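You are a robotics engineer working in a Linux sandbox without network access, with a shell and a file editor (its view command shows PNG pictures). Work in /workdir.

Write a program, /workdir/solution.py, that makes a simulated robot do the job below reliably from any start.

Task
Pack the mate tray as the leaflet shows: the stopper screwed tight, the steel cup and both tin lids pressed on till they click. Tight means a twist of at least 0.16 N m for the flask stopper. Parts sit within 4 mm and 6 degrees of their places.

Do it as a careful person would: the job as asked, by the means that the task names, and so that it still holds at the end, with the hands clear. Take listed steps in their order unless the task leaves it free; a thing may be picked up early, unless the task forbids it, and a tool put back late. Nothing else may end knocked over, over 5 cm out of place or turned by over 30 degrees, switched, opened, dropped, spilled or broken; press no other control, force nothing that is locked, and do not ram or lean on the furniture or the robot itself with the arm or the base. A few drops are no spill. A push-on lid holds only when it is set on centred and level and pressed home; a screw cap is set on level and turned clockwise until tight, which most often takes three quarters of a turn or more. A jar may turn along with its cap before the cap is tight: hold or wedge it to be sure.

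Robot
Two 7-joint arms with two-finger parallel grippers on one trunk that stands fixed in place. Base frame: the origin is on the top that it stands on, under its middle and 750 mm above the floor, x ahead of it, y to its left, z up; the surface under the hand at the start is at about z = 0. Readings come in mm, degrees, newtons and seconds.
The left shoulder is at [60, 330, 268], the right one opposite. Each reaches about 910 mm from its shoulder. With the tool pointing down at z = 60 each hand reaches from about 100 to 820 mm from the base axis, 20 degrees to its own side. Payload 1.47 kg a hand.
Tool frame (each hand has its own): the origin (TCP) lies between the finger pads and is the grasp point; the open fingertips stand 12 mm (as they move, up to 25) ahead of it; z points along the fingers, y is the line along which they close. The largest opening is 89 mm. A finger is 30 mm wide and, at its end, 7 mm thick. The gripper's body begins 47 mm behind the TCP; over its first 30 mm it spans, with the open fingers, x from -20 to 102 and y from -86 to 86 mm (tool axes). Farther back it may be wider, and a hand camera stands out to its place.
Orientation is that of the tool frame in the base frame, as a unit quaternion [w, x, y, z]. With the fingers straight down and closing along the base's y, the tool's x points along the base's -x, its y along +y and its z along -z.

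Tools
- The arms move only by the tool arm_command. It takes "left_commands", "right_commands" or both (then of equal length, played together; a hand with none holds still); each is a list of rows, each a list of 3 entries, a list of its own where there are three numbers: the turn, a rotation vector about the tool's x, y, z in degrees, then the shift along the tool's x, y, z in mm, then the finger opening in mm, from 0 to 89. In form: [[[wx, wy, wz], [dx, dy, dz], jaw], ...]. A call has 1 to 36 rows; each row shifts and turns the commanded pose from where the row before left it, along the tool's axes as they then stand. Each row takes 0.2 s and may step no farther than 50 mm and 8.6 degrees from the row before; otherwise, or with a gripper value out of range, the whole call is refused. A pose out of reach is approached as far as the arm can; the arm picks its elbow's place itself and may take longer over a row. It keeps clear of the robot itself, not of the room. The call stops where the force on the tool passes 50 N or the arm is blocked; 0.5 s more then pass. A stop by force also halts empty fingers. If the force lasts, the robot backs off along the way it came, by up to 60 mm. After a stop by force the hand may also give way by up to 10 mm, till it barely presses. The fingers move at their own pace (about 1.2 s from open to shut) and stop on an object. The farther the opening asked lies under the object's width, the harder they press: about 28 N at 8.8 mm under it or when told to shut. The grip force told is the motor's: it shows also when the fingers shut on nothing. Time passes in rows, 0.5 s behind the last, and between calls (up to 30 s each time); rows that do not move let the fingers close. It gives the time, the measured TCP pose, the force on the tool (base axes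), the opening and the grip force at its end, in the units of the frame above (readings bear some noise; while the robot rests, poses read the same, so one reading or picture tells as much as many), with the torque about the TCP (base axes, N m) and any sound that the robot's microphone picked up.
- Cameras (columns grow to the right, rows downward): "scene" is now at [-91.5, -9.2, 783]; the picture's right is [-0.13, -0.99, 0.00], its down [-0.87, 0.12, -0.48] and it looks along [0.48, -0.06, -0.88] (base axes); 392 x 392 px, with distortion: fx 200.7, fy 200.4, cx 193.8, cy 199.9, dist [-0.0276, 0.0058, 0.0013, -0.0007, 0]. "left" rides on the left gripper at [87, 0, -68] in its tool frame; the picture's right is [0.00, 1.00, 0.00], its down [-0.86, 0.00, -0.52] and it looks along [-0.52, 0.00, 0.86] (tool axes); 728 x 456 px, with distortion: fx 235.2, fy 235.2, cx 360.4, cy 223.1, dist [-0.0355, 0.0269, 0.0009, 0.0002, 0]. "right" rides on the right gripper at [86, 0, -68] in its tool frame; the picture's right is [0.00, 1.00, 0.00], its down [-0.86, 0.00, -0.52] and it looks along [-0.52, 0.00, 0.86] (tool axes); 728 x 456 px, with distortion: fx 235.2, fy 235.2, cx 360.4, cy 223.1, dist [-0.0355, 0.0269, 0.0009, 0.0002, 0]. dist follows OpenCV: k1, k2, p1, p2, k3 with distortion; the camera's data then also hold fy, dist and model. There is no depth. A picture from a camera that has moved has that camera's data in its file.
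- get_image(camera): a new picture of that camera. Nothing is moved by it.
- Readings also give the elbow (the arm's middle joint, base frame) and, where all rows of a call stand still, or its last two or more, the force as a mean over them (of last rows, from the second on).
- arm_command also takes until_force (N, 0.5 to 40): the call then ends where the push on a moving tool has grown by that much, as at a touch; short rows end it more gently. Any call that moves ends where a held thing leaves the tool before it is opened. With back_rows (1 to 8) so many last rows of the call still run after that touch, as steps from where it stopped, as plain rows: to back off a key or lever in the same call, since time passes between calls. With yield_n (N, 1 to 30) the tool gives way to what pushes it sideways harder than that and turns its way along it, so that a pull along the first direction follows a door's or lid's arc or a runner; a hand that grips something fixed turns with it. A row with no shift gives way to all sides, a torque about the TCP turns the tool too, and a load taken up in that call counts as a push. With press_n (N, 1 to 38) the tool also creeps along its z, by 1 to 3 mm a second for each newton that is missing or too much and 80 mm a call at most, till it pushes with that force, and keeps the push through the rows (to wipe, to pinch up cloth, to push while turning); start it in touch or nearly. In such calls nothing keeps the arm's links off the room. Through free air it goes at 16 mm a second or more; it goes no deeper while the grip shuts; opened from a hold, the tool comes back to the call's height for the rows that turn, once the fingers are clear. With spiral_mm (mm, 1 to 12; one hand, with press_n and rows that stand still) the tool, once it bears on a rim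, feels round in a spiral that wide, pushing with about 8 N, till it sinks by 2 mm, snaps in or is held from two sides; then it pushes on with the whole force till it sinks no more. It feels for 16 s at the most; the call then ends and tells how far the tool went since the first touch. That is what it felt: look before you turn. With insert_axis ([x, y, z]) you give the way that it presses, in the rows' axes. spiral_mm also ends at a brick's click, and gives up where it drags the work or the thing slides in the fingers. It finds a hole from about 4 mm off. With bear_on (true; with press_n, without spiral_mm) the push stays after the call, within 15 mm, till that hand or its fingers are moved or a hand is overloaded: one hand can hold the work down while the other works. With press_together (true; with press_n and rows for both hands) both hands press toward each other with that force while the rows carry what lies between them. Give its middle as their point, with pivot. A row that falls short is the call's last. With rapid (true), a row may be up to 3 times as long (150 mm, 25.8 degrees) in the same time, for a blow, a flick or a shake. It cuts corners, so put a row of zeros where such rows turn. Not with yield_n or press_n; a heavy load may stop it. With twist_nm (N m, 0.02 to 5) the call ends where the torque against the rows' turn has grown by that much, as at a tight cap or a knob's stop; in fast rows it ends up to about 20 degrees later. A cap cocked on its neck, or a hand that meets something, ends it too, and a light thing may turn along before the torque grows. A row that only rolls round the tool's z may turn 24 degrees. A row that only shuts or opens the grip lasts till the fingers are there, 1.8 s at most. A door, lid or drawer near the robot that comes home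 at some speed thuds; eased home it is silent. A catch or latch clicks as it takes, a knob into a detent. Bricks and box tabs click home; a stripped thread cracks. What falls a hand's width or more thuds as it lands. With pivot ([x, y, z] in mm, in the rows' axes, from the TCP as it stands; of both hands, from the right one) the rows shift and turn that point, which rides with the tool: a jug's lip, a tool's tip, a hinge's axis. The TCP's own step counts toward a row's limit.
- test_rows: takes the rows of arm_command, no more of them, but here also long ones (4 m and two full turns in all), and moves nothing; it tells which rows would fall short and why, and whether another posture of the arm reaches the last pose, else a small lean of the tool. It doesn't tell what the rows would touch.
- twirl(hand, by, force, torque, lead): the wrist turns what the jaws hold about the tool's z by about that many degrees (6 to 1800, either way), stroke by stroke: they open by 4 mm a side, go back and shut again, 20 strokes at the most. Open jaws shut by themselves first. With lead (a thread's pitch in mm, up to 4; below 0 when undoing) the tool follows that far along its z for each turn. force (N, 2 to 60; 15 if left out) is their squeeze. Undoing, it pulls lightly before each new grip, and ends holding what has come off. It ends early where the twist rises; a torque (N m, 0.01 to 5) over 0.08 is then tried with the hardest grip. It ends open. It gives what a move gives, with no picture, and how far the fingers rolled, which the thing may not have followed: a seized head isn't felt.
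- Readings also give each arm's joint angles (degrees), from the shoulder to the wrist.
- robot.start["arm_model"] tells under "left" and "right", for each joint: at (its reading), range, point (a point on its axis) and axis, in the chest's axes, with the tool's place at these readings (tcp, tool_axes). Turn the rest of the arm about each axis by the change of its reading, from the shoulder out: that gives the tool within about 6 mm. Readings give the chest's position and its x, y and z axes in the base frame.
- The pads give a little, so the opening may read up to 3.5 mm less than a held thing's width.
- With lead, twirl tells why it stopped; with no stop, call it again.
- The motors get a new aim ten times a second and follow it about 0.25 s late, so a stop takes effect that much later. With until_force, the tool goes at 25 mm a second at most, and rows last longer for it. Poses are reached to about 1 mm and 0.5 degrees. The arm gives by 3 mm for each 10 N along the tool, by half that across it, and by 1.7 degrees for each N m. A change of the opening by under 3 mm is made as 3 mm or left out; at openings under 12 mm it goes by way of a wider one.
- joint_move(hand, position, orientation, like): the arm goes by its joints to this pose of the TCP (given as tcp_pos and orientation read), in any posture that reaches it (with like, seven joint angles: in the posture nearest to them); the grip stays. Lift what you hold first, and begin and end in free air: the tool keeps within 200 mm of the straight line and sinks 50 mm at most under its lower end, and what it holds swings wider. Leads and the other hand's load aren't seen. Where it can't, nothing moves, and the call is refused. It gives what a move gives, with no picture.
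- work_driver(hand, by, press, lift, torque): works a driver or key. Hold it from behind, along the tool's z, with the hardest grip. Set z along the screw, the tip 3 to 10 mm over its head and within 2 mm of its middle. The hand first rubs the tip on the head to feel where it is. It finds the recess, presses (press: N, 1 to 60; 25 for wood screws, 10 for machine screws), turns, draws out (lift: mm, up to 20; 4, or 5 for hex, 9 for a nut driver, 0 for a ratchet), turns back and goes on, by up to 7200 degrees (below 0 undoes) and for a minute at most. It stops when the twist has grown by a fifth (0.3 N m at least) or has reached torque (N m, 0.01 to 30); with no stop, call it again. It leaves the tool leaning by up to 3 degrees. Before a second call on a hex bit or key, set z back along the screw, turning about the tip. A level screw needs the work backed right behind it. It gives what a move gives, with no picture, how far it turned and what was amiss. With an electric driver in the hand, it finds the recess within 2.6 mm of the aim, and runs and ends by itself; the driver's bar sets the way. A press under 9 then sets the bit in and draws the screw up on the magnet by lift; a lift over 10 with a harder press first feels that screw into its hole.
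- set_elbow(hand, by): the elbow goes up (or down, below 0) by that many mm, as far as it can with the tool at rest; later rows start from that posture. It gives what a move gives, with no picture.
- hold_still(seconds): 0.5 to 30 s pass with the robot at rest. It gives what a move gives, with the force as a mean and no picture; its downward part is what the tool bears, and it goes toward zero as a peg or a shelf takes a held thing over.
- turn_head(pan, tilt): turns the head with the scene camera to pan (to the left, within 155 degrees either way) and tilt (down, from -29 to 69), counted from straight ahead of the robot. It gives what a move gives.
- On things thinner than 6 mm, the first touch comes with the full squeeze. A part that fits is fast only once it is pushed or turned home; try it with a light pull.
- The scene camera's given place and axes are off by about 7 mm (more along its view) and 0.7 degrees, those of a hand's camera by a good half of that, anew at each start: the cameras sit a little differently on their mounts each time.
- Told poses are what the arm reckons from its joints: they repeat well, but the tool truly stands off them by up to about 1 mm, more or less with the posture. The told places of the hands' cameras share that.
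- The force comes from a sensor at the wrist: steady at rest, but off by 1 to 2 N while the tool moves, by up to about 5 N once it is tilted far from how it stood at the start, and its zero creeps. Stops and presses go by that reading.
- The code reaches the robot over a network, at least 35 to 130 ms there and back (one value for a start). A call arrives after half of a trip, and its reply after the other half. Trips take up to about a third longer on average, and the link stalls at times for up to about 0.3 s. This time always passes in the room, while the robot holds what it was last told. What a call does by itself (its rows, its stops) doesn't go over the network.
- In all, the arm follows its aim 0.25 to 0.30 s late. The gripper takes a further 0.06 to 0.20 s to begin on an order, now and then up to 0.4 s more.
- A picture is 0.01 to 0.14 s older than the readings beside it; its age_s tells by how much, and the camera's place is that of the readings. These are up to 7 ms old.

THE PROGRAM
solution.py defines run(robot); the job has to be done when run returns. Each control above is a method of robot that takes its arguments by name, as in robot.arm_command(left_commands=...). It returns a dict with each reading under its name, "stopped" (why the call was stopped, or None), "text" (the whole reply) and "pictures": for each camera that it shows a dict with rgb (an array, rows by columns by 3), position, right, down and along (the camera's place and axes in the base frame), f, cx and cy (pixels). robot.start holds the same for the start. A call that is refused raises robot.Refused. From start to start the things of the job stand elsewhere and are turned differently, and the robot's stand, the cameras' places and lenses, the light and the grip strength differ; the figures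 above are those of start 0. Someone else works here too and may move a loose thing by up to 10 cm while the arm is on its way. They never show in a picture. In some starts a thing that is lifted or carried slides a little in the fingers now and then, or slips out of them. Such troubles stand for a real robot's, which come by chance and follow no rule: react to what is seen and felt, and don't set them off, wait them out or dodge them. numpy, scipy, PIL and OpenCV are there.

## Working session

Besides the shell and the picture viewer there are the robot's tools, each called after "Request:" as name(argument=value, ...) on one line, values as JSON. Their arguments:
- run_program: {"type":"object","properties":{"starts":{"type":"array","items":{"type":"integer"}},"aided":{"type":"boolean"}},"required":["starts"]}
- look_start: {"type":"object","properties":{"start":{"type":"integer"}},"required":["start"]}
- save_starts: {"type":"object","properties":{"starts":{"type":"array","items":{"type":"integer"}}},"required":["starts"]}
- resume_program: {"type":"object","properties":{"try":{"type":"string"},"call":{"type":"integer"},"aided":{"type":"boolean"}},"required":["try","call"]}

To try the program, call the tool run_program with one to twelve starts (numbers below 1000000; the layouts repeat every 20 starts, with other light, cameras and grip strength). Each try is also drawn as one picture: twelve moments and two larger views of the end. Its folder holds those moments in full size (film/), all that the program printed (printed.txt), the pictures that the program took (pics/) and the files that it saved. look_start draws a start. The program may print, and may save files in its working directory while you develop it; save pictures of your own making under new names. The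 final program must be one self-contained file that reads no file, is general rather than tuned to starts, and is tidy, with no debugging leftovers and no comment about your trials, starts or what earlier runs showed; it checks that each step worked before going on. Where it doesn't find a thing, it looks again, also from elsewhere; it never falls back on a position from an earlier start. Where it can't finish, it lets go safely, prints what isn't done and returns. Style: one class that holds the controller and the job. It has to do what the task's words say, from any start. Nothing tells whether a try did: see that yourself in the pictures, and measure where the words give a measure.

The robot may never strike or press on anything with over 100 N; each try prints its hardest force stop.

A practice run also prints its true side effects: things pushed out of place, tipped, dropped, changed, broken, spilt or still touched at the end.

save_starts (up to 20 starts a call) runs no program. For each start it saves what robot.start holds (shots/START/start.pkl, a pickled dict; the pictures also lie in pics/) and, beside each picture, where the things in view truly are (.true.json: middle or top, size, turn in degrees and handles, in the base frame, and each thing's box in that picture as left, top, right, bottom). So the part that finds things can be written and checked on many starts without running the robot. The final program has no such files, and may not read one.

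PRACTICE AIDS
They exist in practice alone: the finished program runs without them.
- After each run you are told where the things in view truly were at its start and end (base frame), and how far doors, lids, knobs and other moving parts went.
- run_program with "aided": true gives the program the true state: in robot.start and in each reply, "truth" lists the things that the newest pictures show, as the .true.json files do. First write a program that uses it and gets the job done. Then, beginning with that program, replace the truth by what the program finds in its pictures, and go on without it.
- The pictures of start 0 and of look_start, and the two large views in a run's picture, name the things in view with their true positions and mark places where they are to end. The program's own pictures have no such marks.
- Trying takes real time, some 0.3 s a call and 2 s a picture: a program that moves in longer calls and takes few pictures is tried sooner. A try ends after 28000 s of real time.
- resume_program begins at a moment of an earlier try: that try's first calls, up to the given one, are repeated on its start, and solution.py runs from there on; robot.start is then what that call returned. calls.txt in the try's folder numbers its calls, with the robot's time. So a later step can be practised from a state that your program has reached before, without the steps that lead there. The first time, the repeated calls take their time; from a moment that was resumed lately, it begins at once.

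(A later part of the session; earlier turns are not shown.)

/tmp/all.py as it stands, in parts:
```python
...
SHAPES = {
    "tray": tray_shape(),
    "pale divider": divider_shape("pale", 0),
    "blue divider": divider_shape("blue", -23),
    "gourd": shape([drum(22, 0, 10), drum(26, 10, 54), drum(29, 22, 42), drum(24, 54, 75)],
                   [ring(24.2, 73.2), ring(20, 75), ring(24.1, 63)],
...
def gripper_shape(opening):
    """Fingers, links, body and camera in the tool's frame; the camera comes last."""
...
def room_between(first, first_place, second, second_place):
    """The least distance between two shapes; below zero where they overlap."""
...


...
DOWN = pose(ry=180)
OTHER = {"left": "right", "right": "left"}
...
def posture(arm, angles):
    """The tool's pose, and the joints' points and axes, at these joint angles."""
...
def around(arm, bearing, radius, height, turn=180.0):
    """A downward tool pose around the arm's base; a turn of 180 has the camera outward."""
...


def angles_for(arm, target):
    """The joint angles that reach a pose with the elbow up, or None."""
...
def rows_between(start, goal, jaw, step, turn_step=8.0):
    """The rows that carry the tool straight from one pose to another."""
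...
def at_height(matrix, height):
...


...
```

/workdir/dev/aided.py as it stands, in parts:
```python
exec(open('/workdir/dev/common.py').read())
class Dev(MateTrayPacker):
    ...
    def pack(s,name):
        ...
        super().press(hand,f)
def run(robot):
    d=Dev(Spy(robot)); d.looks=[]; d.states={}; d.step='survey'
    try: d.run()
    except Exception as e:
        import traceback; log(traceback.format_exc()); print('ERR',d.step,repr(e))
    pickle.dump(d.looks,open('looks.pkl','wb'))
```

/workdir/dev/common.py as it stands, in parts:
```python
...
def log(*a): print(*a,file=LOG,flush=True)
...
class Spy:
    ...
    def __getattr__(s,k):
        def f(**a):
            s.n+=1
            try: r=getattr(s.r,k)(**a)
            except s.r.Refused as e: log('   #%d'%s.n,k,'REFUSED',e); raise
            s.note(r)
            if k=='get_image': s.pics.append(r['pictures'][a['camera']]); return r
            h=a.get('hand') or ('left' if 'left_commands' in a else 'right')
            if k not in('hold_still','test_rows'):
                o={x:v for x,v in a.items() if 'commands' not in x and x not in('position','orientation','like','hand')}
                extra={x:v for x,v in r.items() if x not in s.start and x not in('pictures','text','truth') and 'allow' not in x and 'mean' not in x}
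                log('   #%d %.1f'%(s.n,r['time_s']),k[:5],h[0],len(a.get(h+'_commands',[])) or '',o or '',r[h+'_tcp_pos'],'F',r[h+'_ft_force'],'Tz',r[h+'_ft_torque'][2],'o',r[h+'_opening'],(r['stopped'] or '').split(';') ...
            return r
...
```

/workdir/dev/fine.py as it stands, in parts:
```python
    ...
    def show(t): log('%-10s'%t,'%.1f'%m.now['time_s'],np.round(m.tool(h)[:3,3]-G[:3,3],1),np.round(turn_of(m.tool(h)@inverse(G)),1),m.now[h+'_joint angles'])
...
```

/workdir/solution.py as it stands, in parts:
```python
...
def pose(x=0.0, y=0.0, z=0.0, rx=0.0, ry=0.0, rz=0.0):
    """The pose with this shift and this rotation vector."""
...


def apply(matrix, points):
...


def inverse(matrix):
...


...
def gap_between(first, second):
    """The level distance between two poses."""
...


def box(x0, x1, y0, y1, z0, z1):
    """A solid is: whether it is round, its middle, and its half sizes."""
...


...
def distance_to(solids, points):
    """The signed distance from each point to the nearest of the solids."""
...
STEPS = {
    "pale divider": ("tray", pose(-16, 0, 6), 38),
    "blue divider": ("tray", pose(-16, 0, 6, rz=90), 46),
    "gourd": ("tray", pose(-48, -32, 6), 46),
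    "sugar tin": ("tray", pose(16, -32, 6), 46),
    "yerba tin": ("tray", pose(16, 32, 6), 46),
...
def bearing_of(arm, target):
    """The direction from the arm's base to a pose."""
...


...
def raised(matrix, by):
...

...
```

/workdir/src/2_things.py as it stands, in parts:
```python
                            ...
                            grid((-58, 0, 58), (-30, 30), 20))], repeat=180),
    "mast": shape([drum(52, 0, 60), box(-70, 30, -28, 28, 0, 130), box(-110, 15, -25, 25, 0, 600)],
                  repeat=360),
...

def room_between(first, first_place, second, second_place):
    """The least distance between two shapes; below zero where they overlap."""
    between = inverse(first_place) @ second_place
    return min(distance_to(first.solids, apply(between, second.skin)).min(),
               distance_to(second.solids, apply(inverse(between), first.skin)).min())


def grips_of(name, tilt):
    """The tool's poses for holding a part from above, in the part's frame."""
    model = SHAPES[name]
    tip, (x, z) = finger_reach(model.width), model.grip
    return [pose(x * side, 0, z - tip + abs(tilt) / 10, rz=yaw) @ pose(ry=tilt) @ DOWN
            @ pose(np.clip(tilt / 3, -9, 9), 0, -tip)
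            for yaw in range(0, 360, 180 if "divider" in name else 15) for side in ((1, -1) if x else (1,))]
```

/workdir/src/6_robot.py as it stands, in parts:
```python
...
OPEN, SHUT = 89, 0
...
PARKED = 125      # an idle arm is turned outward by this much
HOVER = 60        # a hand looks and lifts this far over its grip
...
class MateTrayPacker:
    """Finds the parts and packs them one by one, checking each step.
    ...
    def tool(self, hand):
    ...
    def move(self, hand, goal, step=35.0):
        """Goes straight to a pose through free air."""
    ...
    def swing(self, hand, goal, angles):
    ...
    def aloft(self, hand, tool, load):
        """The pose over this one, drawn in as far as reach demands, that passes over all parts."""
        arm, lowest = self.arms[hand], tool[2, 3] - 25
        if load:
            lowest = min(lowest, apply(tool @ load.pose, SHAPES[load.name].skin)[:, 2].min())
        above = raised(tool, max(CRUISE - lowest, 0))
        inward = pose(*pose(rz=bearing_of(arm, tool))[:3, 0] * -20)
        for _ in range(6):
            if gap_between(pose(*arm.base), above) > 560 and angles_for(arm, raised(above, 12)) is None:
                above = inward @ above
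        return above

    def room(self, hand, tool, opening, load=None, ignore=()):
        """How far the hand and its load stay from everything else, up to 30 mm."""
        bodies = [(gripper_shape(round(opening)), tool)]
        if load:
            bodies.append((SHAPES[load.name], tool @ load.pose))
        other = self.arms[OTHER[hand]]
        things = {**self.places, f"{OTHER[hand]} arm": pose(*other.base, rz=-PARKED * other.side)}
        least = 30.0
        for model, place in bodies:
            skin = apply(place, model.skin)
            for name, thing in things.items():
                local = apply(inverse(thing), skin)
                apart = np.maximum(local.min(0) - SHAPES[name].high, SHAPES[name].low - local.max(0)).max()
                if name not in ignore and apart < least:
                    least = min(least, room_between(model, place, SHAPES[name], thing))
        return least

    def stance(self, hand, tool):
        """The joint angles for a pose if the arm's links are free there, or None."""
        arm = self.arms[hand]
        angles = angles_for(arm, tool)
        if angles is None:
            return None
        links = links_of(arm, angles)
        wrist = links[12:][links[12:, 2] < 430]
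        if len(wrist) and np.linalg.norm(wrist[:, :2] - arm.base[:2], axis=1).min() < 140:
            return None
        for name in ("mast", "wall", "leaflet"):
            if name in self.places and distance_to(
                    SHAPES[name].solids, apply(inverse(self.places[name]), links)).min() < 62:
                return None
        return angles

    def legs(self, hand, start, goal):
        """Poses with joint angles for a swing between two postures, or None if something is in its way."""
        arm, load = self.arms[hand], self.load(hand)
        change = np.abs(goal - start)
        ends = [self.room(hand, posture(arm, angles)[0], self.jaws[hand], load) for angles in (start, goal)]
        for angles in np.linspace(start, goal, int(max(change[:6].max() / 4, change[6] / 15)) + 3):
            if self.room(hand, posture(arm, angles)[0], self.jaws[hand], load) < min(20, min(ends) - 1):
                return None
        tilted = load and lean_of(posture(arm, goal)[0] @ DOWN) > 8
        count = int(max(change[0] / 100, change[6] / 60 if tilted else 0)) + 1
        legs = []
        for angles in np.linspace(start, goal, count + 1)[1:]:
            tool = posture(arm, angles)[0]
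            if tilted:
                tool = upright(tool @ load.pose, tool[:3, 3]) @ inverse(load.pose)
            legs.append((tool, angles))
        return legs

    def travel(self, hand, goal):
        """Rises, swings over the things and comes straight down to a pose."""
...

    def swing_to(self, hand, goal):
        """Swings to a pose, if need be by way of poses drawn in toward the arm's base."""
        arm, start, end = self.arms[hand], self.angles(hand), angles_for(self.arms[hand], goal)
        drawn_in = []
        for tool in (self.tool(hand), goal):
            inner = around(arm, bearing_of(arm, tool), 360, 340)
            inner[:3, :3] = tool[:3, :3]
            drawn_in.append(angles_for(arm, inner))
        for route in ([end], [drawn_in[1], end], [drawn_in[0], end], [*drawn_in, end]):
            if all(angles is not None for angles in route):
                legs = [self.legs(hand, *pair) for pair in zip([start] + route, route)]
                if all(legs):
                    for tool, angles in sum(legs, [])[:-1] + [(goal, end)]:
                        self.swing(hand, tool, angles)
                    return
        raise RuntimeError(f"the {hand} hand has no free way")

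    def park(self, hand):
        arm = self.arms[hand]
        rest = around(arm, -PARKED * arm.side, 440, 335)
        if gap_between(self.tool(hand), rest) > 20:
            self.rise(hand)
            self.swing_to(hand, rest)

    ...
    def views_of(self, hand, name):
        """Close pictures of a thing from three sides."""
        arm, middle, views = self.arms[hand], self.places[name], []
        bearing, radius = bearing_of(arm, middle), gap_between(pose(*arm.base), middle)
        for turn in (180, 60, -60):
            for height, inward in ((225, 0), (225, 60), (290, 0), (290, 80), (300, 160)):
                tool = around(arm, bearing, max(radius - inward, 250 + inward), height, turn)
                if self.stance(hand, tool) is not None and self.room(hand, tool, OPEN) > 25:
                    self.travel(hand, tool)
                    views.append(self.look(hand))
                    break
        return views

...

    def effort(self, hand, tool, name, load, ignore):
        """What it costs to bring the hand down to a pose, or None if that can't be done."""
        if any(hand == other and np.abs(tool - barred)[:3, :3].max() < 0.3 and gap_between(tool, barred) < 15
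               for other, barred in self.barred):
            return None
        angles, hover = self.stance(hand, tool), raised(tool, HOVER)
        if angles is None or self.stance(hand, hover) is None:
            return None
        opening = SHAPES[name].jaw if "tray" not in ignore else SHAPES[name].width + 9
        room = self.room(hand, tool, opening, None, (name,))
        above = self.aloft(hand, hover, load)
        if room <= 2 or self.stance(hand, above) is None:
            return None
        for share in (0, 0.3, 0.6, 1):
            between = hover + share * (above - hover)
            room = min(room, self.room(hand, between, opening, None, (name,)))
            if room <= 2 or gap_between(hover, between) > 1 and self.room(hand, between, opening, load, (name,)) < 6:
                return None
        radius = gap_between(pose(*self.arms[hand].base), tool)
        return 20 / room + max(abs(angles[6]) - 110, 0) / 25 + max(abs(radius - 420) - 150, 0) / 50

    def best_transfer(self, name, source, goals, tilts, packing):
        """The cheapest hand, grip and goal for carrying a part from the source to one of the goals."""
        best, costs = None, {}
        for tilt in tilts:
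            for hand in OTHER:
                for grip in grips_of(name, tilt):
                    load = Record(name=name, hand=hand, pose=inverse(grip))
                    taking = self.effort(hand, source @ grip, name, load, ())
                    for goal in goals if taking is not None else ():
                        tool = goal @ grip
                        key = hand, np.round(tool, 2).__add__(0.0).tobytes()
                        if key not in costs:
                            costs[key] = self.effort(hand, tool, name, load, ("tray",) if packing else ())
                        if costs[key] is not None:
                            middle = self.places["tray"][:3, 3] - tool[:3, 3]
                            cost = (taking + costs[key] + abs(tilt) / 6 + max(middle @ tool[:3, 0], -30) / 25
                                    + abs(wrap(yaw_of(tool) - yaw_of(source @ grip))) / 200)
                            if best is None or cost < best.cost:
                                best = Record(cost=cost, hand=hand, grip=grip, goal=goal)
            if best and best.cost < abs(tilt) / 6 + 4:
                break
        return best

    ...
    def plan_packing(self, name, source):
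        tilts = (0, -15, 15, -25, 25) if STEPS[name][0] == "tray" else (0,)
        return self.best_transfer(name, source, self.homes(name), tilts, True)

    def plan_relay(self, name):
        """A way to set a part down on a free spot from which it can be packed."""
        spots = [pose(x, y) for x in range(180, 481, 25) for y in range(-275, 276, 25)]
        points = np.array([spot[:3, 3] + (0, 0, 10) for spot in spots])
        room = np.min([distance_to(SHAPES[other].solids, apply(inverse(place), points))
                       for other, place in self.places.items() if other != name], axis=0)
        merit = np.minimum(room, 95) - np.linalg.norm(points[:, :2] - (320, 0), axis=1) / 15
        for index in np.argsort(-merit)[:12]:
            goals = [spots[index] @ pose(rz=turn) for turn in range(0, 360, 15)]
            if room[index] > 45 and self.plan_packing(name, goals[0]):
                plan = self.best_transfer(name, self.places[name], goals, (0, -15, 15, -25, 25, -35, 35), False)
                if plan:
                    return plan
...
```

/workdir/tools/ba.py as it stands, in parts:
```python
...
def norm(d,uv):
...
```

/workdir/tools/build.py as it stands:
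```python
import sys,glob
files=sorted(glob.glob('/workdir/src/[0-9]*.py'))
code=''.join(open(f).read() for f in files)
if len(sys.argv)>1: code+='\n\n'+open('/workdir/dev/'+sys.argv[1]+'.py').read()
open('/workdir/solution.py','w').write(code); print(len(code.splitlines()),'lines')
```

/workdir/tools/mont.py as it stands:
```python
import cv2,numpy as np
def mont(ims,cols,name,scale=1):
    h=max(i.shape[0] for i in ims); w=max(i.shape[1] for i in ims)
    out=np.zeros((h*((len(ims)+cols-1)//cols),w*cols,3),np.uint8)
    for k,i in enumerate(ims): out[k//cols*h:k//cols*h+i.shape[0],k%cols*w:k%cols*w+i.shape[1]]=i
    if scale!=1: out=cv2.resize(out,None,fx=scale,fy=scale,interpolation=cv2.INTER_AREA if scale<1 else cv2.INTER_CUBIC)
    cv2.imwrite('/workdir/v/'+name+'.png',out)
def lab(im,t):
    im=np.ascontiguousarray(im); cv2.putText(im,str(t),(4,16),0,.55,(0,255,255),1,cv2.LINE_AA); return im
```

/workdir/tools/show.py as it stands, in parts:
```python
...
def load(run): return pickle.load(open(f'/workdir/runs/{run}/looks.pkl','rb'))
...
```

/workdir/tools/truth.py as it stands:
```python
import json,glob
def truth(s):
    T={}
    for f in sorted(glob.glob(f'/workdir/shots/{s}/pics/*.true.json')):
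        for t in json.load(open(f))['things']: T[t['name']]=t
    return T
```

Request:
run_program(starts=[0], aided=true)

```text
start 0: the program ran to its end; ended at 157 s after 96 calls; force stops 0; side effects: none; picture: runs/010_start0/film.png
truly, at the start (base frame, mm): mate tray middle [220.0, -62.0, 22.0], turned -94.0 degrees; pale divider middle [168.0, 141.0, 29.0], turned -84.0 degrees; blue divider middle [207.0, 145.0, 29.0], turned -84.0 degrees; small gourd middle [236.0, 299.0, 38.0], turned 117.0 degrees; small yerba tin middle [472.0, -152.0, 44.0], turned 26.0 degrees; small sugar tin middle [408.0, -495.0, 44.0], turned -64.0 degrees; small flask middle [417.0, 255.0, 76.0], turned 68.0 degrees; steel straw middle [360.0, -200.0, 86.0], turned -95.0 degrees; straw brush middle [356.0, -253.0, 70.0], turned -95.0 degrees; yerba tin lid middle [467.0, -324.0, 14.0], turned -89.0 degrees; sugar tin lid middle [247.0, -249.0, 14.0], turned -30.0 degrees; flask stopper middle [388.0, 130.0, 14.0], turned 39.0 degrees; steel cup middle [443.0, 5.0, 18.0], turned -22.0 degrees; drilled block middle [358.0, -227.0, 20.0], turned -95.0 degrees; leaflet middle [639.0, -50.0, 133.0], turned -90.0 degrees; divider stand middle [188.0, 143.0, 9.0], turned -84.0 degrees
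truly, at the end (base frame, mm): mate tray middle [220.0, -62.0, 22.0], turned -94.0 degrees; pale divider middle [221.0, -46.0, 31.0], turned -94.0 degrees; blue divider middle [221.0, -47.0, 31.0], turned -4.0 degrees; small gourd middle [236.0, 299.0, 38.0], turned 117.0 degrees; small yerba tin middle [472.0, -152.0, 44.0], turned 26.0 degrees; small sugar tin middle [408.0, -495.0, 44.0], turned -64.0 degrees; small flask middle [417.0, 255.0, 76.0], turned 68.0 degrees; steel straw middle [360.0, -200.0, 86.0], turned -95.0 degrees; straw brush middle [356.0, -253.0, 70.0], turned -95.0 degrees; yerba tin lid middle [467.0, -324.0, 14.0], turned -89.0 degrees; sugar tin lid middle [247.0, -249.0, 14.0], turned -30.0 degrees; flask stopper middle [388.0, 130.0, 14.0], turned 39.0 degrees; steel cup middle [443.0, 5.0, 18.0], turned -22.0 degrees; divider stand middle [188.0, 143.0, 9.0], turned -84.0 degrees; drilled block middle [358.0, -227.0, 20.0], turned -95.0 degrees
ERR gourd RuntimeError('the right hand has no free way')
```

```bash
cd /workdir; d=$(ls -d runs/*_start0 | tail -1); cut -c1-330 $d/log.txt | grep -v " joint " | grep -E "^==|measure|held|short|touch|stopped|\{'[a-z_ ]*': '|press|twirl|Error|KEEP in"
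```

```text
== pale divider 81.2
  measure pale divider look 14 moved [1.1, -0.1, 0.3, -0.1, -0.0, -0.1] seen 161 share 0.88 vs truth [ 0.6 -1.3  0.3]
  held pale divider moved [1.1, 0.8, 0.2, 0.7, -0.3, 0.0] seen 98 share 0.73
  measure tray look 15 moved [-0.0, -0.1, 0.6, -0.0, 0.0, 0.0] seen 308 share 0.91 vs truth [ 0.7 -0.6  0.6]
   #71 119.4 arm_c r 21 {'until_force': 4} [221.1, -48.2, 61.2] F [-0.2, 0.1, 0.1] Tz 0.0 o 4.2 stopped in row 19 (right hand): touch {'stopped in row 19 (right hand)': "the force on the tool changed by as much as was asked; the commanded pose now lies on the row's line, as far along as the tool got"} 
  short by [-0.2, 0.1, -1.5, -0.2, -0.0, -0.0]
KEEP in pale divider call 71
  measure pale divider look 16 moved [-0.7, -0.1, 1.7, -0.4, 0.0, -0.0] seen 180 share 0.79 vs truth [ 0.  -0.1  1.9]
== blue divider 122.8
  measure blue divider look 17 moved [0.3, 0.2, 0.9, -0.2, -0.2, -0.3] seen 159 share 0.99 vs truth [ 1.3 -0.2  0.9]
  held blue divider moved [-0.2, 1.0, 0.8, -0.3, 1.8, -0.6] seen 73 share 0.81
  measure tray look 18 moved [-0.5, -1.7, 1.1, 0.0, -0.2, -0.0] seen 328 share 0.88 vs truth [-0.9  0.   1.1]
   #91 149.3 arm_c r 22 {'until_force': 4} [197.8, -44.3, 63.0] F [0.2, 0.6, 0.3] Tz 0.05 o 4.2 stopped in row 20 (right hand): touch {'stopped in row 20 (right hand)': "the force on the tool changed by as much as was asked; the commanded pose now lies on the row's line, as far along as the tool got"} 
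  short by [-0.9, 0.9, -1.3, 0.0, 0.1, -0.2]
KEEP in blue divider call 91
  measure blue divider look 19 moved [-3.5, -1.5, 1.3, 0.1, -0.0, -0.1] seen 118 share 0.91 vs truth [-3.5  0.6  1.6]
== gourd 153.7
    raise RuntimeError(f"the {hand} hand has no free way")
RuntimeError: the right hand has no free way
```

```bash
cd /workdir && cat > /tmp/x.py <<'E'
exec(open('/workdir/tools/show.py').read())
st=pickle.load(open('shots/0/start.pkl','rb')); m=MateTrayPacker(Record(start=st))
vars(m).update(pickle.loads(pickle.load(open('runs/010_start0/states.pkl','rb'))['gourd']))
L=load('010_start0')[-1]; m.now=L['now']; h='right'; arm=m.arms[h]
T=m.aloft(h,m.tool(h),None); a=angles_for(arm,T); b=angles_for(arm,around(arm,-125,440,335)); print(a,b)
for q in np.linspace(a,b,30):
    T=posture(arm,q)[0]; G=gripper_shape(13); print(np.round(T[:3,3]),sorted((round(room_between(G,T,SHAPES[k],v)),k) for k,v in m.places.items())[:2],m.room(h,T,13))
E
python /tmp/x.py; tail -32 runs/010_start0/log.txt | head -8 | cut -c1-200
```

```text
[  65.42400098  -30.40867923    0.          145.61927404   -2.00315446
   64.66879732 -109.33719094] [-1.25037013e+02 -7.60603685e+00  0.00000000e+00  1.07690787e+02
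 -6.70420811e-03  7.99044324e+01 -9.69101736e-03]
[198. -45. 225.] [(76, 'mast'), (144, 'blue divider')] 30.0
[231. -59. 229.] [(110, 'mast'), (148, 'blue divider')] 30.0
[264. -76. 234.] [(137, 'straw'), (144, 'mast')] 30.0
[295. -98. 238.] [(106, 'straw'), (160, 'blue divider')] 30.0
[ 323. -123.  243.] [(80, 'straw'), (137, 'brush')] 30.0
[ 348. -152.  247.] [(62, 'straw'), (116, 'brush')] 30.0
[ 371. -184.  251.] [(61, 'straw'), (103, 'brush')] 30.0
[ 390. -219.  256.] [(65, 'straw'), (99, 'brush')] 30.0
[ 404. -256.  260.] [(83, 'straw'), (104, 'brush')] 30.0
[ 415. -296.  264.] [(111, 'straw'), (114, 'brush')] 30.0
[ 421. -336.  268.] [(133, 'brush'), (145, 'straw')] 30.0
[ 422. -378.  272.] [(160, 'brush'), (177, 'sugar tin')] 30.0
[ 419. -420.  276.] [(167, 'sugar tin'), (190, 'brush')] 30.0
[ 410. -461.  280.] [(168, 'sugar tin'), (224, 'brush')] 30.0
[ 397. -502.  284.] [(171, 'sugar tin'), (237, 'wall')] 30.0
[ 379. -542.  287.] [(175, 'sugar tin'), (251, 'wall')] 30.0
[ 356. -579.  291.] [(186, 'sugar tin'), (273, 'wall')] 30.0
[ 328. -614.  295.] [(207, 'sugar tin'), (279, 'right base')] 30.0
[ 297. -646.  298.] [(235, 'sugar tin'), (285, 'right base')] 30.0
[ 261. -675.  302.] [(267, 'sugar tin'), (291, 'right base')] 30.0
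[ 223. -699.  306.] [(296, 'right base'), (304, 'sugar tin')] 30.0
[ 181. -719.  309.] [(300, 'right base'), (341, 'sugar tin')] 30.0
[ 137. -735.  313.] [(304, 'right base'), (378, 'sugar tin')] 30.0
[  90. -745.  316.] [(308, 'right base'), (414, 'sugar tin')] 30.0
[  43. -750.  319.] [(313, 'right base'), (449, 'sugar tin')] 30.0
[  -5. -749.  322.] [(318, 'right base'), (486, 'sugar tin')] 30.0
[ -54. -743.  326.] [(323, 'right base'), (522, 'sugar tin')] 30.0
[-101. -731.  329.] [(329, 'right base'), (559, 'sugar tin')] 30.0
[-148. -713.  332.] [(334, 'right base'), (594, 'sugar tin')] 30.0
[-192. -690.  335.] [(340, 'right base'), (607, 'mast')] 30.0
   #91 149.3 arm_c r 22 {'until_force': 4} [197.8, -44.3, 63.0] F [0.2, 0.6, 0.3] Tz 0.05 o 4.2 stopped in row 20 (right hand): touch {'stopped in row 20 (right hand)': "the force on the tool changed 
  short by [-0.9, 0.9, -1.3, 0.0, 0.1, -0.2]
KEEP in blue divider call 91
   #92 150.4 arm_c r 1  [197.7, -44.8, 62.9] F [-0.2, 0.4, 0.2] Tz 0.01 o 12.9   
   #93 152.6 arm_c r 4  [197.6, -45.0, 122.1] F [0.0, 0.1, -0.2] Tz 0.0 o 12.9   
  measure blue divider look 19 moved [-3.5, -1.5, 1.3, 0.1, -0.0, -0.1] seen 118 share 0.91 vs truth [-3.5  0.6  1.6]
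== gourd 153.7
KEEP gourd call 95
```

```bash
cd /workdir && tail -24 runs/010_start0/log.txt | cut -c1-200
```

```text
   #96 157.0 arm_c r 3  [197.3, -45.0, 225.0] F [0.0, 0.3, -0.1] Tz 0.01 o 76.0   
Traceback (most recent call last):
  File "solution.py", line 1015, in run
    try: d.run()
         ~~~~~^^
  File "solution.py", line 974, in run
    self.pack(name)
    ~~~~~~~~~^^^^^^
  File "solution.py", line 1005, in pack
    s.step=name; log('==',name,s.now['time_s']); s.keep(name); super().pack(name)
                                                               ~~~~~~~~~~~~^^^^^^
  File "solution.py", line 960, in pack
    self.take(name, plan.hand, plan.grip)
    ~~~~~~~~~^^^^^^^^^^^^^^^^^^^^^^^^^^^^
  File "solution.py", line 900, in take
    self.travel(hand, raised(self.places[name] @ grip, HOVER))
    ~~~~~~~~~~~^^^^^^^^^^^^^^^^^^^^^^^^^^^^^^^^^^^^^^^^^^^^^^^
  File "solution.py", line 718, in travel
    self.swing_to(hand, self.aloft(hand, goal, self.load(hand)))
    ~~~~~~~~~~~~~^^^^^^^^^^^^^^^^^^^^^^^^^^^^^^^^^^^^^^^^^^^^^^^
  File "solution.py", line 742, in swing_to
    raise RuntimeError(f"the {hand} hand has no free way")
RuntimeError: the right hand has no free way
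```

```bash
cd /workdir && python - <<'E'
p='src/6_robot.py'; s=open(p).read()
a=s.index("    def swing_to("); b=s.index("    def park(")
s=s[:a]+'''    def detours(self, hand, tool):
        """Postures near a pose that lead away from the wall, the mast and the other arm."""
        arm, postures = self.arms[hand], []
        bearing, radius = bearing_of(arm, tool), gap_between(pose(*arm.base), tool)
        for turn, distance in ((0, 360), (-15, np.clip(radius, 330, 600)), (-15, 400)):
            detour = around(arm, bearing + turn * np.sign(bearing), distance, max(tool[2, 3], 320))
            detour[:3, :3] = pose(rz=turn * np.sign(bearing))[:3, :3] @ tool[:3, :3]
            postures.append(angles_for(arm, detour))
        return [angles for angles in postures if angles is not None]

    def swing_to(self, hand, goal):
        """Swings to a pose, by a detour if need be."""
        start, end = self.angles(hand), angles_for(self.arms[hand], goal)
        leaving, coming = self.detours(hand, self.tool(hand)), self.detours(hand, goal)
        routes = [[], *([via] for via in coming + leaving), *([a, b] for a in leaving for b in coming)]
        for route in routes if end is not None else ():
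            legs = []
            for pair in zip([start, *route], [*route, end]):
                leg = self.legs(hand, *pair)
                if leg is None:
                    break
                legs += leg
            else:
                for tool, angles in legs[:-1] + [(goal, end)]:
                    self.swing(hand, tool, angles)
                return
        raise RuntimeError(f"the {hand} hand has no free way")

'''+s[b:]
open(p,'w').write(s)
p='dev/common.py'; s=open(p).read()
s=s.replace("'allow' not in x","'allow' not in x and 'stopped' not in x")
open(p,'w').write(s)
p='dev/aided.py'; s=open(p).read()
s=s.replace('''    try: d.run()
''','''    try:
        if RESUME:
            vars(d).update(pickle.loads(pickle.load(open('/workdir/runs/%s/states.pkl'%RESUME[0],'rb'))[RESUME[1]]))
            for name in STEPS:
                if name not in d.packed: d.pack(name)
        else: d.run()
''').replace("def run(robot):\n    d=Dev(Spy(robot))","RESUME=None\ndef run(robot):\n    robot.start.setdefault('arm_model',pickle.load(open('/workdir/shots/0/start.pkl','rb'))['arm_model'])\n    d=Dev(Spy(robot))")
open(p,'w').write(s)
E
cat > tools/lg.sh <<'E'
#!/bin/bash
# lg.sh run [pattern]
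cut -c1-${W:-230} /workdir/runs/$1/log.txt | grep -E "${2:-^==|measure|held|short|stopped|sound|press|twirl|Error|REFUSED}"
E
chmod +x tools/lg.sh; python tools/build.py aided; sed -i "s/^RESUME=None/RESUME=('010_start0','gourd')/" solution.py
```

```text
1036 lines
```

Request:
resume_program(try="runs/010_start0", call=95, aided=true)

```text
start 0: the program ran to its end; ended at 173 s after 11 calls; force stops 0; side effects: mate calabash is still touched; picture: runs/011_start0/film.png
truly, at the start (base frame, mm): mate tray middle [220.0, -62.0, 22.0], turned -94.0 degrees; pale divider middle [168.0, 141.0, 29.0], turned -84.0 degrees; blue divider middle [207.0, 145.0, 29.0], turned -84.0 degrees; small gourd middle [236.0, 299.0, 38.0], turned 117.0 degrees; small yerba tin middle [472.0, -152.0, 44.0], turned 26.0 degrees; small sugar tin middle [408.0, -495.0, 44.0], turned -64.0 degrees; small flask middle [417.0, 255.0, 76.0], turned 68.0 degrees; steel straw middle [360.0, -200.0, 86.0], turned -95.0 degrees; straw brush middle [356.0, -253.0, 70.0], turned -95.0 degrees; yerba tin lid middle [467.0, -324.0, 14.0], turned -89.0 degrees; sugar tin lid middle [247.0, -249.0, 14.0], turned -30.0 degrees; flask stopper middle [388.0, 130.0, 14.0], turned 39.0 degrees; steel cup middle [443.0, 5.0, 18.0], turned -22.0 degrees; drilled block middle [358.0, -227.0, 20.0], turned -95.0 degrees; leaflet middle [639.0, -50.0, 133.0], turned -90.0 degrees; divider stand middle [188.0, 143.0, 9.0], turned -84.0 degrees
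truly, at the end (base frame, mm): mate tray middle [220.0, -62.0, 22.0], turned -94.0 degrees; pale divider middle [221.0, -46.0, 31.0], turned -94.0 degrees; blue divider middle [221.0, -47.0, 31.0], turned -4.0 degrees; small gourd middle [236.0, 299.0, 218.0], turned 117.0 degrees; small yerba tin middle [472.0, -152.0, 44.0], turned 26.0 degrees; small sugar tin middle [408.0, -495.0, 44.0], turned -64.0 degrees; small flask middle [417.0, 255.0, 76.0], turned 68.0 degrees; steel straw middle [360.0, -200.0, 86.0], turned -95.0 degrees; straw brush middle [356.0, -253.0, 70.0], turned -95.0 degrees; yerba tin lid middle [467.0, -324.0, 14.0], turned -89.0 degrees; sugar tin lid middle [247.0, -249.0, 14.0], turned -30.0 degrees; flask stopper middle [388.0, 130.0, 14.0], turned 39.0 degrees; steel cup middle [443.0, 5.0, 18.0], turned -22.0 degrees; divider stand middle [188.0, 143.0, 9.0], turned -84.0 degrees
ERR gourd RuntimeError('the right hand fell short: None')
```

```bash
cd /workdir; tools/lg.sh $(ls runs | grep start | tail -1)
```

```text
== gourd 153.7
  measure gourd look 0 moved [-0.2, 0.0, 0.5, 0.0, -0.1, -0.0] seen 142 share 0.58 vs truth [ 0.6 -0.1  0.5]
   #11 173.3 arm_c r 5  [236.3, 298.4, 260.3] F [0.0, 0.2, -0.5] Tz 0.01 o 47.1  {'right hand out of reach, approached as far as the arm can': 'row 5 (row 5: the arm would meet the other arm; short by 20.0 mm and 0.0 degrees)'} 
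    home=super().insert(goal); log('  short by',six(inverse(home)@s.tool(s.held.hand))); s.keep('in '+s.held.name); return home
    self.travel(hand, raised(goal @ inverse(self.held.pose), depth + 12))
    raise RuntimeError(f"the {hand} hand fell short: {stopped}")
RuntimeError: the right hand fell short: None
```

```bash
cd /workdir && cat > dev/oracle.py <<'E'
exec(open('/workdir/dev/common.py').read())
import re
def run(robot):
    m=MateTrayPacker(robot); h='right'; out=[]
    for k in OTHER: m.move(k,at_height(m.tool(k),335))
    def probe(tag,A,B):
        S=m.aims[h]; rows=rows_between(S,at_height(A,S[2,3]),60,1e4,400)+rows_between(at_height(A,S[2,3]),A,60,1e4,400)+rows_between(A,B,60,10,400)
        t=robot.test_rows(right_commands=rows)['text']; out.append((tag,A,B,t,len(rows)))
    for yaw in (0,90,180,270):
        m.travel(h,pose(330,60,300,0,0,yaw+15)@DOWN)
        for z in (40,120,200,280,340):
            for b in (-100,-70,-40,-10):
                C=pose(60,330,z,0,0,b); f=lambda r:pose(*(C@pose(r))[:3,3],0,0,yaw+15)@DOWN
                probe(('arm',yaw,z,b),f(280 if b>-90 else 230),f(60))
            for b in (-50,0,50):
                C=pose(0,0,z,0,0,b); f=lambda r:pose(*(C@pose(r))[:3,3],0,0,yaw+15)@DOWN
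                probe(('mast',yaw,z,b),f(220),f(20))
    a=m.arms[h]
    for turn in (180,90,-90,45,-45,135,-135):
        m.travel(h,around(a,0,380,300,turn))
        for z in (40,120,230,330):
            for tilt in (0,15,25,35):
                if abs(turn) in(90,) and tilt: continue
                sg=1 if abs(turn)<90 else -1
                f=lambda r:around(a,0,r,z,turn)@pose(ry=-tilt*sg)
                probe(('own',turn,z,tilt),f(300),f(60))
    pickle.dump((out,m.angles('left')),open('oracle.pkl','wb'))
    for o in out[:3]+out[-3:]: log(o[0],o[3])
E
python tools/build.py oracle
```

```text
1021 lines
```

Request:
run_program(starts=[0], aided=true)

```text
start 0: the program ran to its end; ended at 63 s after 243 calls; force stops 0; side effects: none; picture: runs/012_start0/film.png
truly, at the start (base frame, mm): mate tray middle [220.0, -62.0, 22.0], turned -94.0 degrees; pale divider middle [168.0, 141.0, 29.0], turned -84.0 degrees; blue divider middle [207.0, 145.0, 29.0], turned -84.0 degrees; small gourd middle [236.0, 299.0, 38.0], turned 117.0 degrees; small yerba tin middle [472.0, -152.0, 44.0], turned 26.0 degrees; small sugar tin middle [408.0, -495.0, 44.0], turned -64.0 degrees; small flask middle [417.0, 255.0, 76.0], turned 68.0 degrees; steel straw middle [360.0, -200.0, 86.0], turned -95.0 degrees; straw brush middle [356.0, -253.0, 70.0], turned -95.0 degrees; yerba tin lid middle [467.0, -324.0, 14.0], turned -89.0 degrees; sugar tin lid middle [247.0, -249.0, 14.0], turned -30.0 degrees; flask stopper middle [388.0, 130.0, 14.0], turned 39.0 degrees; steel cup middle [443.0, 5.0, 18.0], turned -22.0 degrees; drilled block middle [358.0, -227.0, 20.0], turned -95.0 degrees; leaflet middle [639.0, -50.0, 133.0], turned -90.0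 degrees; divider stand middle [188.0, 143.0, 9.0], turned -84.0 degrees
truly, at the end (base frame, mm): mate tray middle [220.0, -62.0, 22.0], turned -94.0 degrees; pale divider middle [168.0, 141.0, 29.0], turned -84.0 degrees; blue divider middle [207.0, 145.0, 29.0], turned -84.0 degrees; small gourd middle [236.0, 299.0, 38.0], turned 117.0 degrees; small yerba tin middle [472.0, -152.0, 44.0], turned 26.0 degrees; small sugar tin middle [408.0, -495.0, 44.0], turned -64.0 degrees; small flask middle [417.0, 255.0, 76.0], turned 68.0 degrees; steel straw middle [360.0, -200.0, 86.0], turned -95.0 degrees; straw brush middle [356.0, -253.0, 70.0], turned -95.0 degrees; yerba tin lid middle [467.0, -324.0, 14.0], turned -89.0 degrees; sugar tin lid middle [247.0, -249.0, 14.0], turned -30.0 degrees; flask stopper middle [388.0, 130.0, 14.0], turned 39.0 degrees; steel cup middle [443.0, 5.0, 18.0], turned -22.0 degrees; drilled block middle [358.0, -227.0, 20.0], turned -95.0 degrees; leaflet middle [639.0, -50.0, 133.0], turned -90.0 degrees
```

```bash
cd /workdir; cut -c1-600 runs/$(ls runs | grep start | tail -1)/log.txt
```

```text
('arm', 0, 40, -100) right hand would fall short: row 2, 11, 12, 13, 14, 15, 16, 17, 18, 19 (row 2: the arm would meet the robot's body; short by 20.0 mm and 0.0 degrees; no clear posture reaches the last pose from here)
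('arm', 0, 40, -70) right hand would fall short: row 16, 17, 18, 19, 20, 21, 22, 23, 24, 25 (row 16: the arm would meet the robot's body; short by 4.0 mm and 0.0 degrees; no clear posture reaches the last pose from here)
('arm', 0, 40, -40) right hand would fall short: row 17, 18, 19, 20, 21, 22, 23, 24 (row 17: the arm would meet the robot's body; short by 12.0 mm and 0.0 degrees; no clear posture reaches the last pose from here)
('own', -135, 330, 15) every row is in reach
('own', -135, 330, 25) every row is in reach
('own', -135, 330, 35) right hand would fall short: row 26 (row 26: the arm would meet the robot's body; short by 10.0 mm and 0.0 degrees; no clear posture reaches the last pose from here; it does with the tool turned by [9.0, 9.0, 9.0] degrees about the base axes)
```

```bash
cd /workdir && cat > /tmp/x.py <<'E'
exec(open('/workdir/tools/base.py').read())
import re
out,ql=pickle.load(open('runs/012_start0/oracle.pkl','rb')); print(ql)
st=pickle.load(open('shots/0/start.pkl','rb')); m=MateTrayPacker(Record(start=st)); G=gripper_shape(60)
things={**m.places,'left arm':pose(60,330,0,0,0,121)}
res={}
for tag,A,B,t,n in out:
    k=int(np.ceil(np.linalg.norm(B[:3,3]-A[:3,3])/10-1e-9)); r=re.search(r'short: row ([\d, ]+) \(row \d+: ([^;]+);',t)
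    if not r: res.setdefault(tag[:3],[]).append('   ok     '); continue
    rows=[int(x) for x in r[1].split(',')]; first=min([x for x in rows if x>n-k] or [n])-(n-k)-1
    T=A+(B-A)*first/k; why=('O' if 'other' in r[2] else 'B' if 'body' in r[2] else 'S' if 'itself' in r[2] else r[2][:6])+('*' if rows[0]<=n-k else '')
    if tag[0]=='own':
        q=angles_for(m.arms['right'],T); c=gap_between(T,pose(60,-330)); 
        lim=next((r for r in range(60,301,5) if m.stance('right',B+(A-B)*(r-60)/240) is not None and room_between(G,B+(A-B)*(r-60)/240,SHAPES['right base'],things['right base'])>2),0)
        res.setdefault(tag[:3],[]).append('%s t%d r%3d mine%3d'%(why,tag[3],c,lim))
    else:
        c=gap_between(T,pose(60,330) if tag[0]=='arm' else pose()); rm=min((room_between(G,T,SHAPES[k],v),k) for k,v in things.items())
        res.setdefault(tag[:3],[]).append('%-2s r%3d %3d%s'%(why,c,rm[0],rm[1][-4]))
for k in res:
    if k[0]=='arm': print(k[1:],' | '.join(res[k]),' || ',' | '.join(res[('mast',)+k[1:]]))
for k in res:
    if k[0]=='own' and k[1]>0: print(k[1:],' | '.join(res[k]))
E
python /tmp/x.py
```

```text
[-119.6   -7.5   -5.1  107.6   -0.6   80.     0.3]
(0, 40) B* r150  30b | B  r160  31b | B  r139  19  | the ar* r160  -7   ||  B* r109   7m | B  r110 -23m | B  r 90  -8m
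(0, 120) B  r140  -3  | O  r160  29  | O  r129  -4  | the ar* r170   0   ||  B  r 70 -16m | B  r 90 -21m | B  r 80 -12m
(0, 200) O  r150   5  | O  r170  36  | O  r149  14  | the ar* r170  -4   ||  B  r 30 -35m | B  r 70 -24m | B  r 80 -12m
(0, 280) O  r150   5  | O  r160  14  | O  r180  35  | the ar* r200  17   ||     ok      | B  r 50 -24m | B  r 80 -12m
(0, 340) O  r140  -3  | O  r170  24  | O  r169  26  | the ar* r280  83   ||     ok      | B  r 40 -24m | B  r 59 -24m
(90, 40) B  r130  16b | O  r120   9b | B  r119  10b | the ar* r150  -3   ||  B* r220  52b | B  r120  12m | B  r109   5m
(90, 120) O  r130   3  | O  r129  15  | O  r129   6  | the ar* r170  10   ||  B  r 39 -29m | B  r 80 -12m | B  r 70 -17m
(90, 200) O  r140   4  | O  r139   8  | O  r139   3  | the ar* r170  10   ||  B  r 30 -37m | B  r 60 -16m | B  r 70 -17m
(90, 280) O  r130  -2  | O  r139   8  | O  r159  22  | the ar* r180  16   ||  B  r 30 -37m | B  r 40 -28m | B  r 59 -23m
(90, 340) O  r130  -2  | O  r139   8  | O  r119 -15  | the ar* r280 101   ||     ok      |    ok      | B  r 39 -35m
(180, 40) B* r150  30b | B  r160  31b | B  r139  19  | the ar* r140 -20   ||  B* r109   7m | B  r 70 -14m | B  r 90   0m
(180, 120) B  r140  -3  | O  r160  29  | O  r129  -4  | the ar* r170   0   ||  B  r 70 -16m | B  r 50 -20m | B  r 59 -15m
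(180, 200) O  r150   5  | O  r170  36  | O  r149  14  | the ar* r170   0   ||  B  r 30 -35m | B  r 30 -27m | B  r 39 -26m
(180, 280) O  r150   5  | O  r160  14  | O  r180  35  | the ar* r180   7   ||     ok      |    ok      |    ok     
(180, 340) O  r140  -3  | O  r170  24  | O  r180  35  | the ar* r280 106   ||     ok      |    ok      |    ok     
(270, 40) B  r170  19b | B  r180  25b | B  r149  16b | the ar* r150  -3   ||  B* r 80 -22m | B  r110   2m | B  r109   5m
(270, 120) O  r150   1b | O  r180  25b | O  r129 -30  | the ar* r170  10   ||  B  r 50 -22m | B  r 80 -12m | B  r 70 -17m
(270, 200) O  r170  10  | O  r190  15  | O  r169   4  | the ar* r170  10   ||  B  r 39 -29m | B  r 60 -16m | B  r 70 -17m
(270, 280) O  r170  10  | O  r190  15  | O  r209  36  | the ar* r180  16   ||  B  r 30 -37m | B  r 40 -28m | B  r 59 -23m
(270, 340) O  r160   4  | O  r200  25  | O  r189  20  | the ar* r280 101   ||     ok      |    ok      | O* r220   9 
(180, 40) joint  t0 r170 mine225 | joint  t15 r240 mine290 | B t25 r220 mine  0 | B t35 r260 mine  0
(180, 120) B t0 r130 mine220 | joint  t15 r210 mine280 | joint  t25 r260 mine  0 | joint  t35 r300 mine  0
(180, 230) B t0 r110 mine175 | B t15 r140 mine240 | B t25 r160 mine  0 | joint  t35 r210 mine  0
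(180, 330)    ok      |    ok      |    ok      |    ok     
(90, 40) joint  t0 r170 mine225
(90, 120) B t0 r160 mine220
(90, 230) B t0 r150 mine175
(90, 330) B t0 r 90 mine100
(45, 40) B t0 r190 mine225 | joint  t15 r220 mine255 | joint  t25 r230 mine255 | joint  t35 r240 mine250
(45, 120) joint  t0 r130 mine220 | joint  t15 r180 mine255 | joint  t25 r210 mine275 | joint  t35 r240 mine280
(45, 230) B t0 r130 mine175 | B t15 r130 mine220 | B t25 r160 mine260 | B t35 r160 mine290
(45, 330)    ok      |    ok      |    ok      | B t35 r 70 mine 90
(135, 40) joint  t0 r170 mine225 | B t15 r230 mine255 | B t25 r240 mine255 | joint  t35 r240 mine250
(135, 120) joint  t0 r120 mine220 | joint  t15 r170 mine255 | joint  t25 r190 mine275 | joint  t35 r220 mine280
(135, 230) B t0 r130 mine175 | B t15 r140 mine220 | B t25 r150 mine260 | B t35 r170 mine290
(135, 330) B t0 r 70 mine 90 | B t15 r 90 mine 90 | B t25 r 90 mine 90 | B t35 r 90 mine 90
```

```bash
cd /workdir && python - <<'E'
p='src/2_things.py'; s=open(p).read()
a=s.index("def room_between("); b=s.index("def grips_of(")
s=s[:a]+'''def room_around(model, place, things, most=30.0):
    """The least distance from a shape to the things; below zero where they overlap."""
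    skin = apply(place, model.skin)
    for name, thing in things.items():
        other, local = SHAPES[name], apply(inverse(thing), skin)
        if np.maximum(local.min(0) - other.high, other.low - local.max(0)).max() < most:
            most = min(most, distance_to(other.solids, local).min(),
                       distance_to(model.solids, apply(inverse(place) @ thing, other.skin)).min())
    return most


'''+s[b:]
s=s.replace("box(-70, 30, -28, 28, 0, 130), box(-110, 15, -25, 25, 0, 600)","box(-70, 25, -25, 25, 0, 130), box(-110, 5, -20, 20, 0, 600)")
open(p,'w').write(s)
p='src/6_robot.py'; s=open(p).read()
a=s.index("    def room("); b=s.index("    def stance(")
s=s[:a]+'''    def room(self, tool, opening, load=None, ignore=None):
        """How far a hand and its load stay from the things."""
        things = {name: place for name, place in self.places.items() if name != ignore}
        room = room_around(gripper_shape(round(opening)), tool, things)
        return room_around(SHAPES[load.name], tool @ load.pose, things, room) if load else room

    def elbow_room(self, hand, tool, opening=60):
        """How far a hand stays from the other arm, while that one is parked."""
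        other, arm = OTHER[hand], self.arms[OTHER[hand]]
        things = {f"{other} arm": pose(*arm.base, rz=-PARKED * arm.side), f"{other} base": pose(*arm.base)}
        return room_around(gripper_shape(round(opening)), tool, things, 45.0)

'''+s[b:]
s=s.replace('''            if gap_between(pose(*arm.base), above) > 560 and angles_for(arm, raised(above, 12)) is None:
''','''            if self.elbow_room(hand, above) < 45 or (gap_between(pose(*arm.base), above) > 560
                                                     and angles_for(arm, raised(above, 12)) is None):
''')
a=s.index("        ends = [self.room(hand"); b=s.index("        tilted = load")
s=s[:a]+'''        tools = [posture(arm, angles)[0]
                 for angles in np.linspace(start, goal, int(max(change[:6].max() / 4, change[6] / 15)) + 3)]
        rooms = [min(self.room(tool, self.jaws[hand], load), self.elbow_room(hand, tool) - 20) for tool in tools]
        if min(rooms) < min(20, rooms[0] - 1, rooms[-1] - 1):
            return None
'''+s[b:]
s=s.replace("self.room(hand, tool, OPEN) > 25:","self.room(tool, OPEN) > 25 and self.elbow_room(hand, tool, OPEN) > 40:")
a=s.index("    def effort("); b=s.index("    def best_transfer(")
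s=s[:a]+'''    def effort(self, hand, tool, opening, load):
        """What it costs to bring the hand down to a pose, or None if that can't be done."""
        if any(hand == other and np.abs(tool - barred)[:3, :3].max() < 0.3 and gap_between(tool, barred) < 15
               for other, barred in self.barred):
            return None
        angles, hover = self.stance(hand, tool), raised(tool, HOVER)
        if angles is None or self.stance(hand, hover) is None:
            return None
        room, elbow_room = self.room(tool, opening, None, load.name), self.elbow_room(hand, tool, opening)
        above = self.aloft(hand, hover, load)
        if room <= 2 or self.stance(hand, above) is None:
            return None
        for share in (0, 0.3, 0.6, 1):
            between = hover + share * (above - hover)
            room = min(room, self.room(between, opening, None, load.name))
            elbow_room = min(elbow_room, self.elbow_room(hand, between, opening))
            if room <= 2 or elbow_room < 8:
                return None
            if gap_between(hover, between) > 1 and self.room(between, opening, load, load.name) < 6:
                return None
        radius = gap_between(pose(*self.arms[hand].base), tool)
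        return (20 / room + (45 - elbow_room) ** 2 / 100 + max(abs(angles[6]) - 110, 0) / 25
                + max(abs(radius - 420) - 150, 0) / 50)

'''+s[b:]
s=s.replace("self.effort(hand, source @ grip, name, load, ())","self.effort(hand, source @ grip, SHAPES[name].jaw, load)").replace('self.effort(hand, tool, name, load, ("tray",) if packing else ())',"self.effort(hand, tool, SHAPES[name].width + 9, load)")
s=s.replace("goals, tilts, packing)","goals, tilts)").replace("tilts, True)","tilts)").replace("35, 35), False)","35, 35))")
open(p,'w').write(s)
E
export OMP_NUM_THREADS=1 OPENBLAS_NUM_THREADS=1; (python tools/t_plan.py 5 7 8 9 0 > /tmp/a.txt 2>&1 & python tools/t_plan.py 15 16 19 4 3 > /tmp/b.txt 2>&1; wait); cat /tmp/a.txt /tmp/b.txt
python tools/build.py aided; sed -i "s/^RESUME=None/RESUME=('010_start0','gourd')/" solution.py
```

```text
5 51s pale divider[120,212] r t25(9)
7 57s sugar lid MISSING; yerba lid[211,-356] RELAY r t25(7)@455,25 r(3); stopper[459,-105] l(6); cup[422,-306] RELAY r(0)@405,-75 l(2)
8 58s pale divider[209,252] l t15(7); blue divider[249,260] r(8)
9 44s blue divider[108,-137] l(7); gourd[289,1] r t15(8); sugar lid[14,-445] RELAY r t25(7)@330,0 r(4); stopper[412,-237] l(10)
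0 36s 
15 24s yerba lid[171,-255] l(14); stopper[101,35] r(6)
16 33s pale divider[174,252] r t25(10); stopper[433,134] l(6)
19 35s pale divider[242,297] r t15(8)
4 44s flask[177,274] l t25(9); stopper[259,286] r(7)
3 40s sugar tin[165,-412] r t25(11); brush[431,-499] r t15(9)
1040 lines
```

Request:
resume_program(try="runs/010_start0", call=95, aided=true)

```text
start 0: the program ran to its end; ended at 337 s after 86 calls; force stops 0; side effects: none; picture: runs/013_start0/film.png
truly, at the start (base frame, mm): mate tray middle [220.0, -62.0, 22.0], turned -94.0 degrees; pale divider middle [168.0, 141.0, 29.0], turned -84.0 degrees; blue divider middle [207.0, 145.0, 29.0], turned -84.0 degrees; small gourd middle [236.0, 299.0, 38.0], turned 117.0 degrees; small yerba tin middle [472.0, -152.0, 44.0], turned 26.0 degrees; small sugar tin middle [408.0, -495.0, 44.0], turned -64.0 degrees; small flask middle [417.0, 255.0, 76.0], turned 68.0 degrees; steel straw middle [360.0, -200.0, 86.0], turned -95.0 degrees; straw brush middle [356.0, -253.0, 70.0], turned -95.0 degrees; yerba tin lid middle [467.0, -324.0, 14.0], turned -89.0 degrees; sugar tin lid middle [247.0, -249.0, 14.0], turned -30.0 degrees; flask stopper middle [388.0, 130.0, 14.0], turned 39.0 degrees; steel cup middle [443.0, 5.0, 18.0], turned -22.0 degrees; drilled block middle [358.0, -227.0, 20.0], turned -95.0 degrees; leaflet middle [639.0, -50.0, 133.0], turned -90.0 degrees; divider stand middle [188.0, 143.0, 9.0], turned -84.0 degrees
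truly, at the end (base frame, mm): mate tray middle [221.0, -64.0, 22.0], turned -94.0 degrees; pale divider middle [222.0, -48.0, 31.0], turned -94.0 degrees; blue divider middle [222.0, -47.0, 31.0], turned -4.0 degrees; small gourd middle [191.0, -14.0, 46.0], turned -80.0 degrees; small yerba tin middle [251.0, -81.0, 52.0], turned 26.0 degrees; small sugar tin middle [189.0, -78.0, 52.0], turned -32.0 degrees; small flask middle [417.0, 255.0, 76.0], turned 68.0 degrees; steel straw middle [360.0, -200.0, 86.0], turned -95.0 degrees; straw brush middle [356.0, -253.0, 70.0], turned -95.0 degrees; yerba tin lid middle [467.0, -324.0, 14.0], turned -89.0 degrees; sugar tin lid middle [189.0, -78.0, 100.0], turned -33.0 degrees; flask stopper middle [388.0, 130.0, 14.0], turned 39.0 degrees; steel cup middle [443.0, 5.0, 18.0], turned -22.0 degrees; drilled block middle [358.0, -227.0, 20.0], turned -95.0 degrees; divider stand middle [188.0, 143.0, 9.0], turned -84.0 degrees; leaflet middle [639.0, -50.0, 133.0], turned -90.0 degrees
ERR sugar lid RuntimeError('the left hand fell short: None')
```

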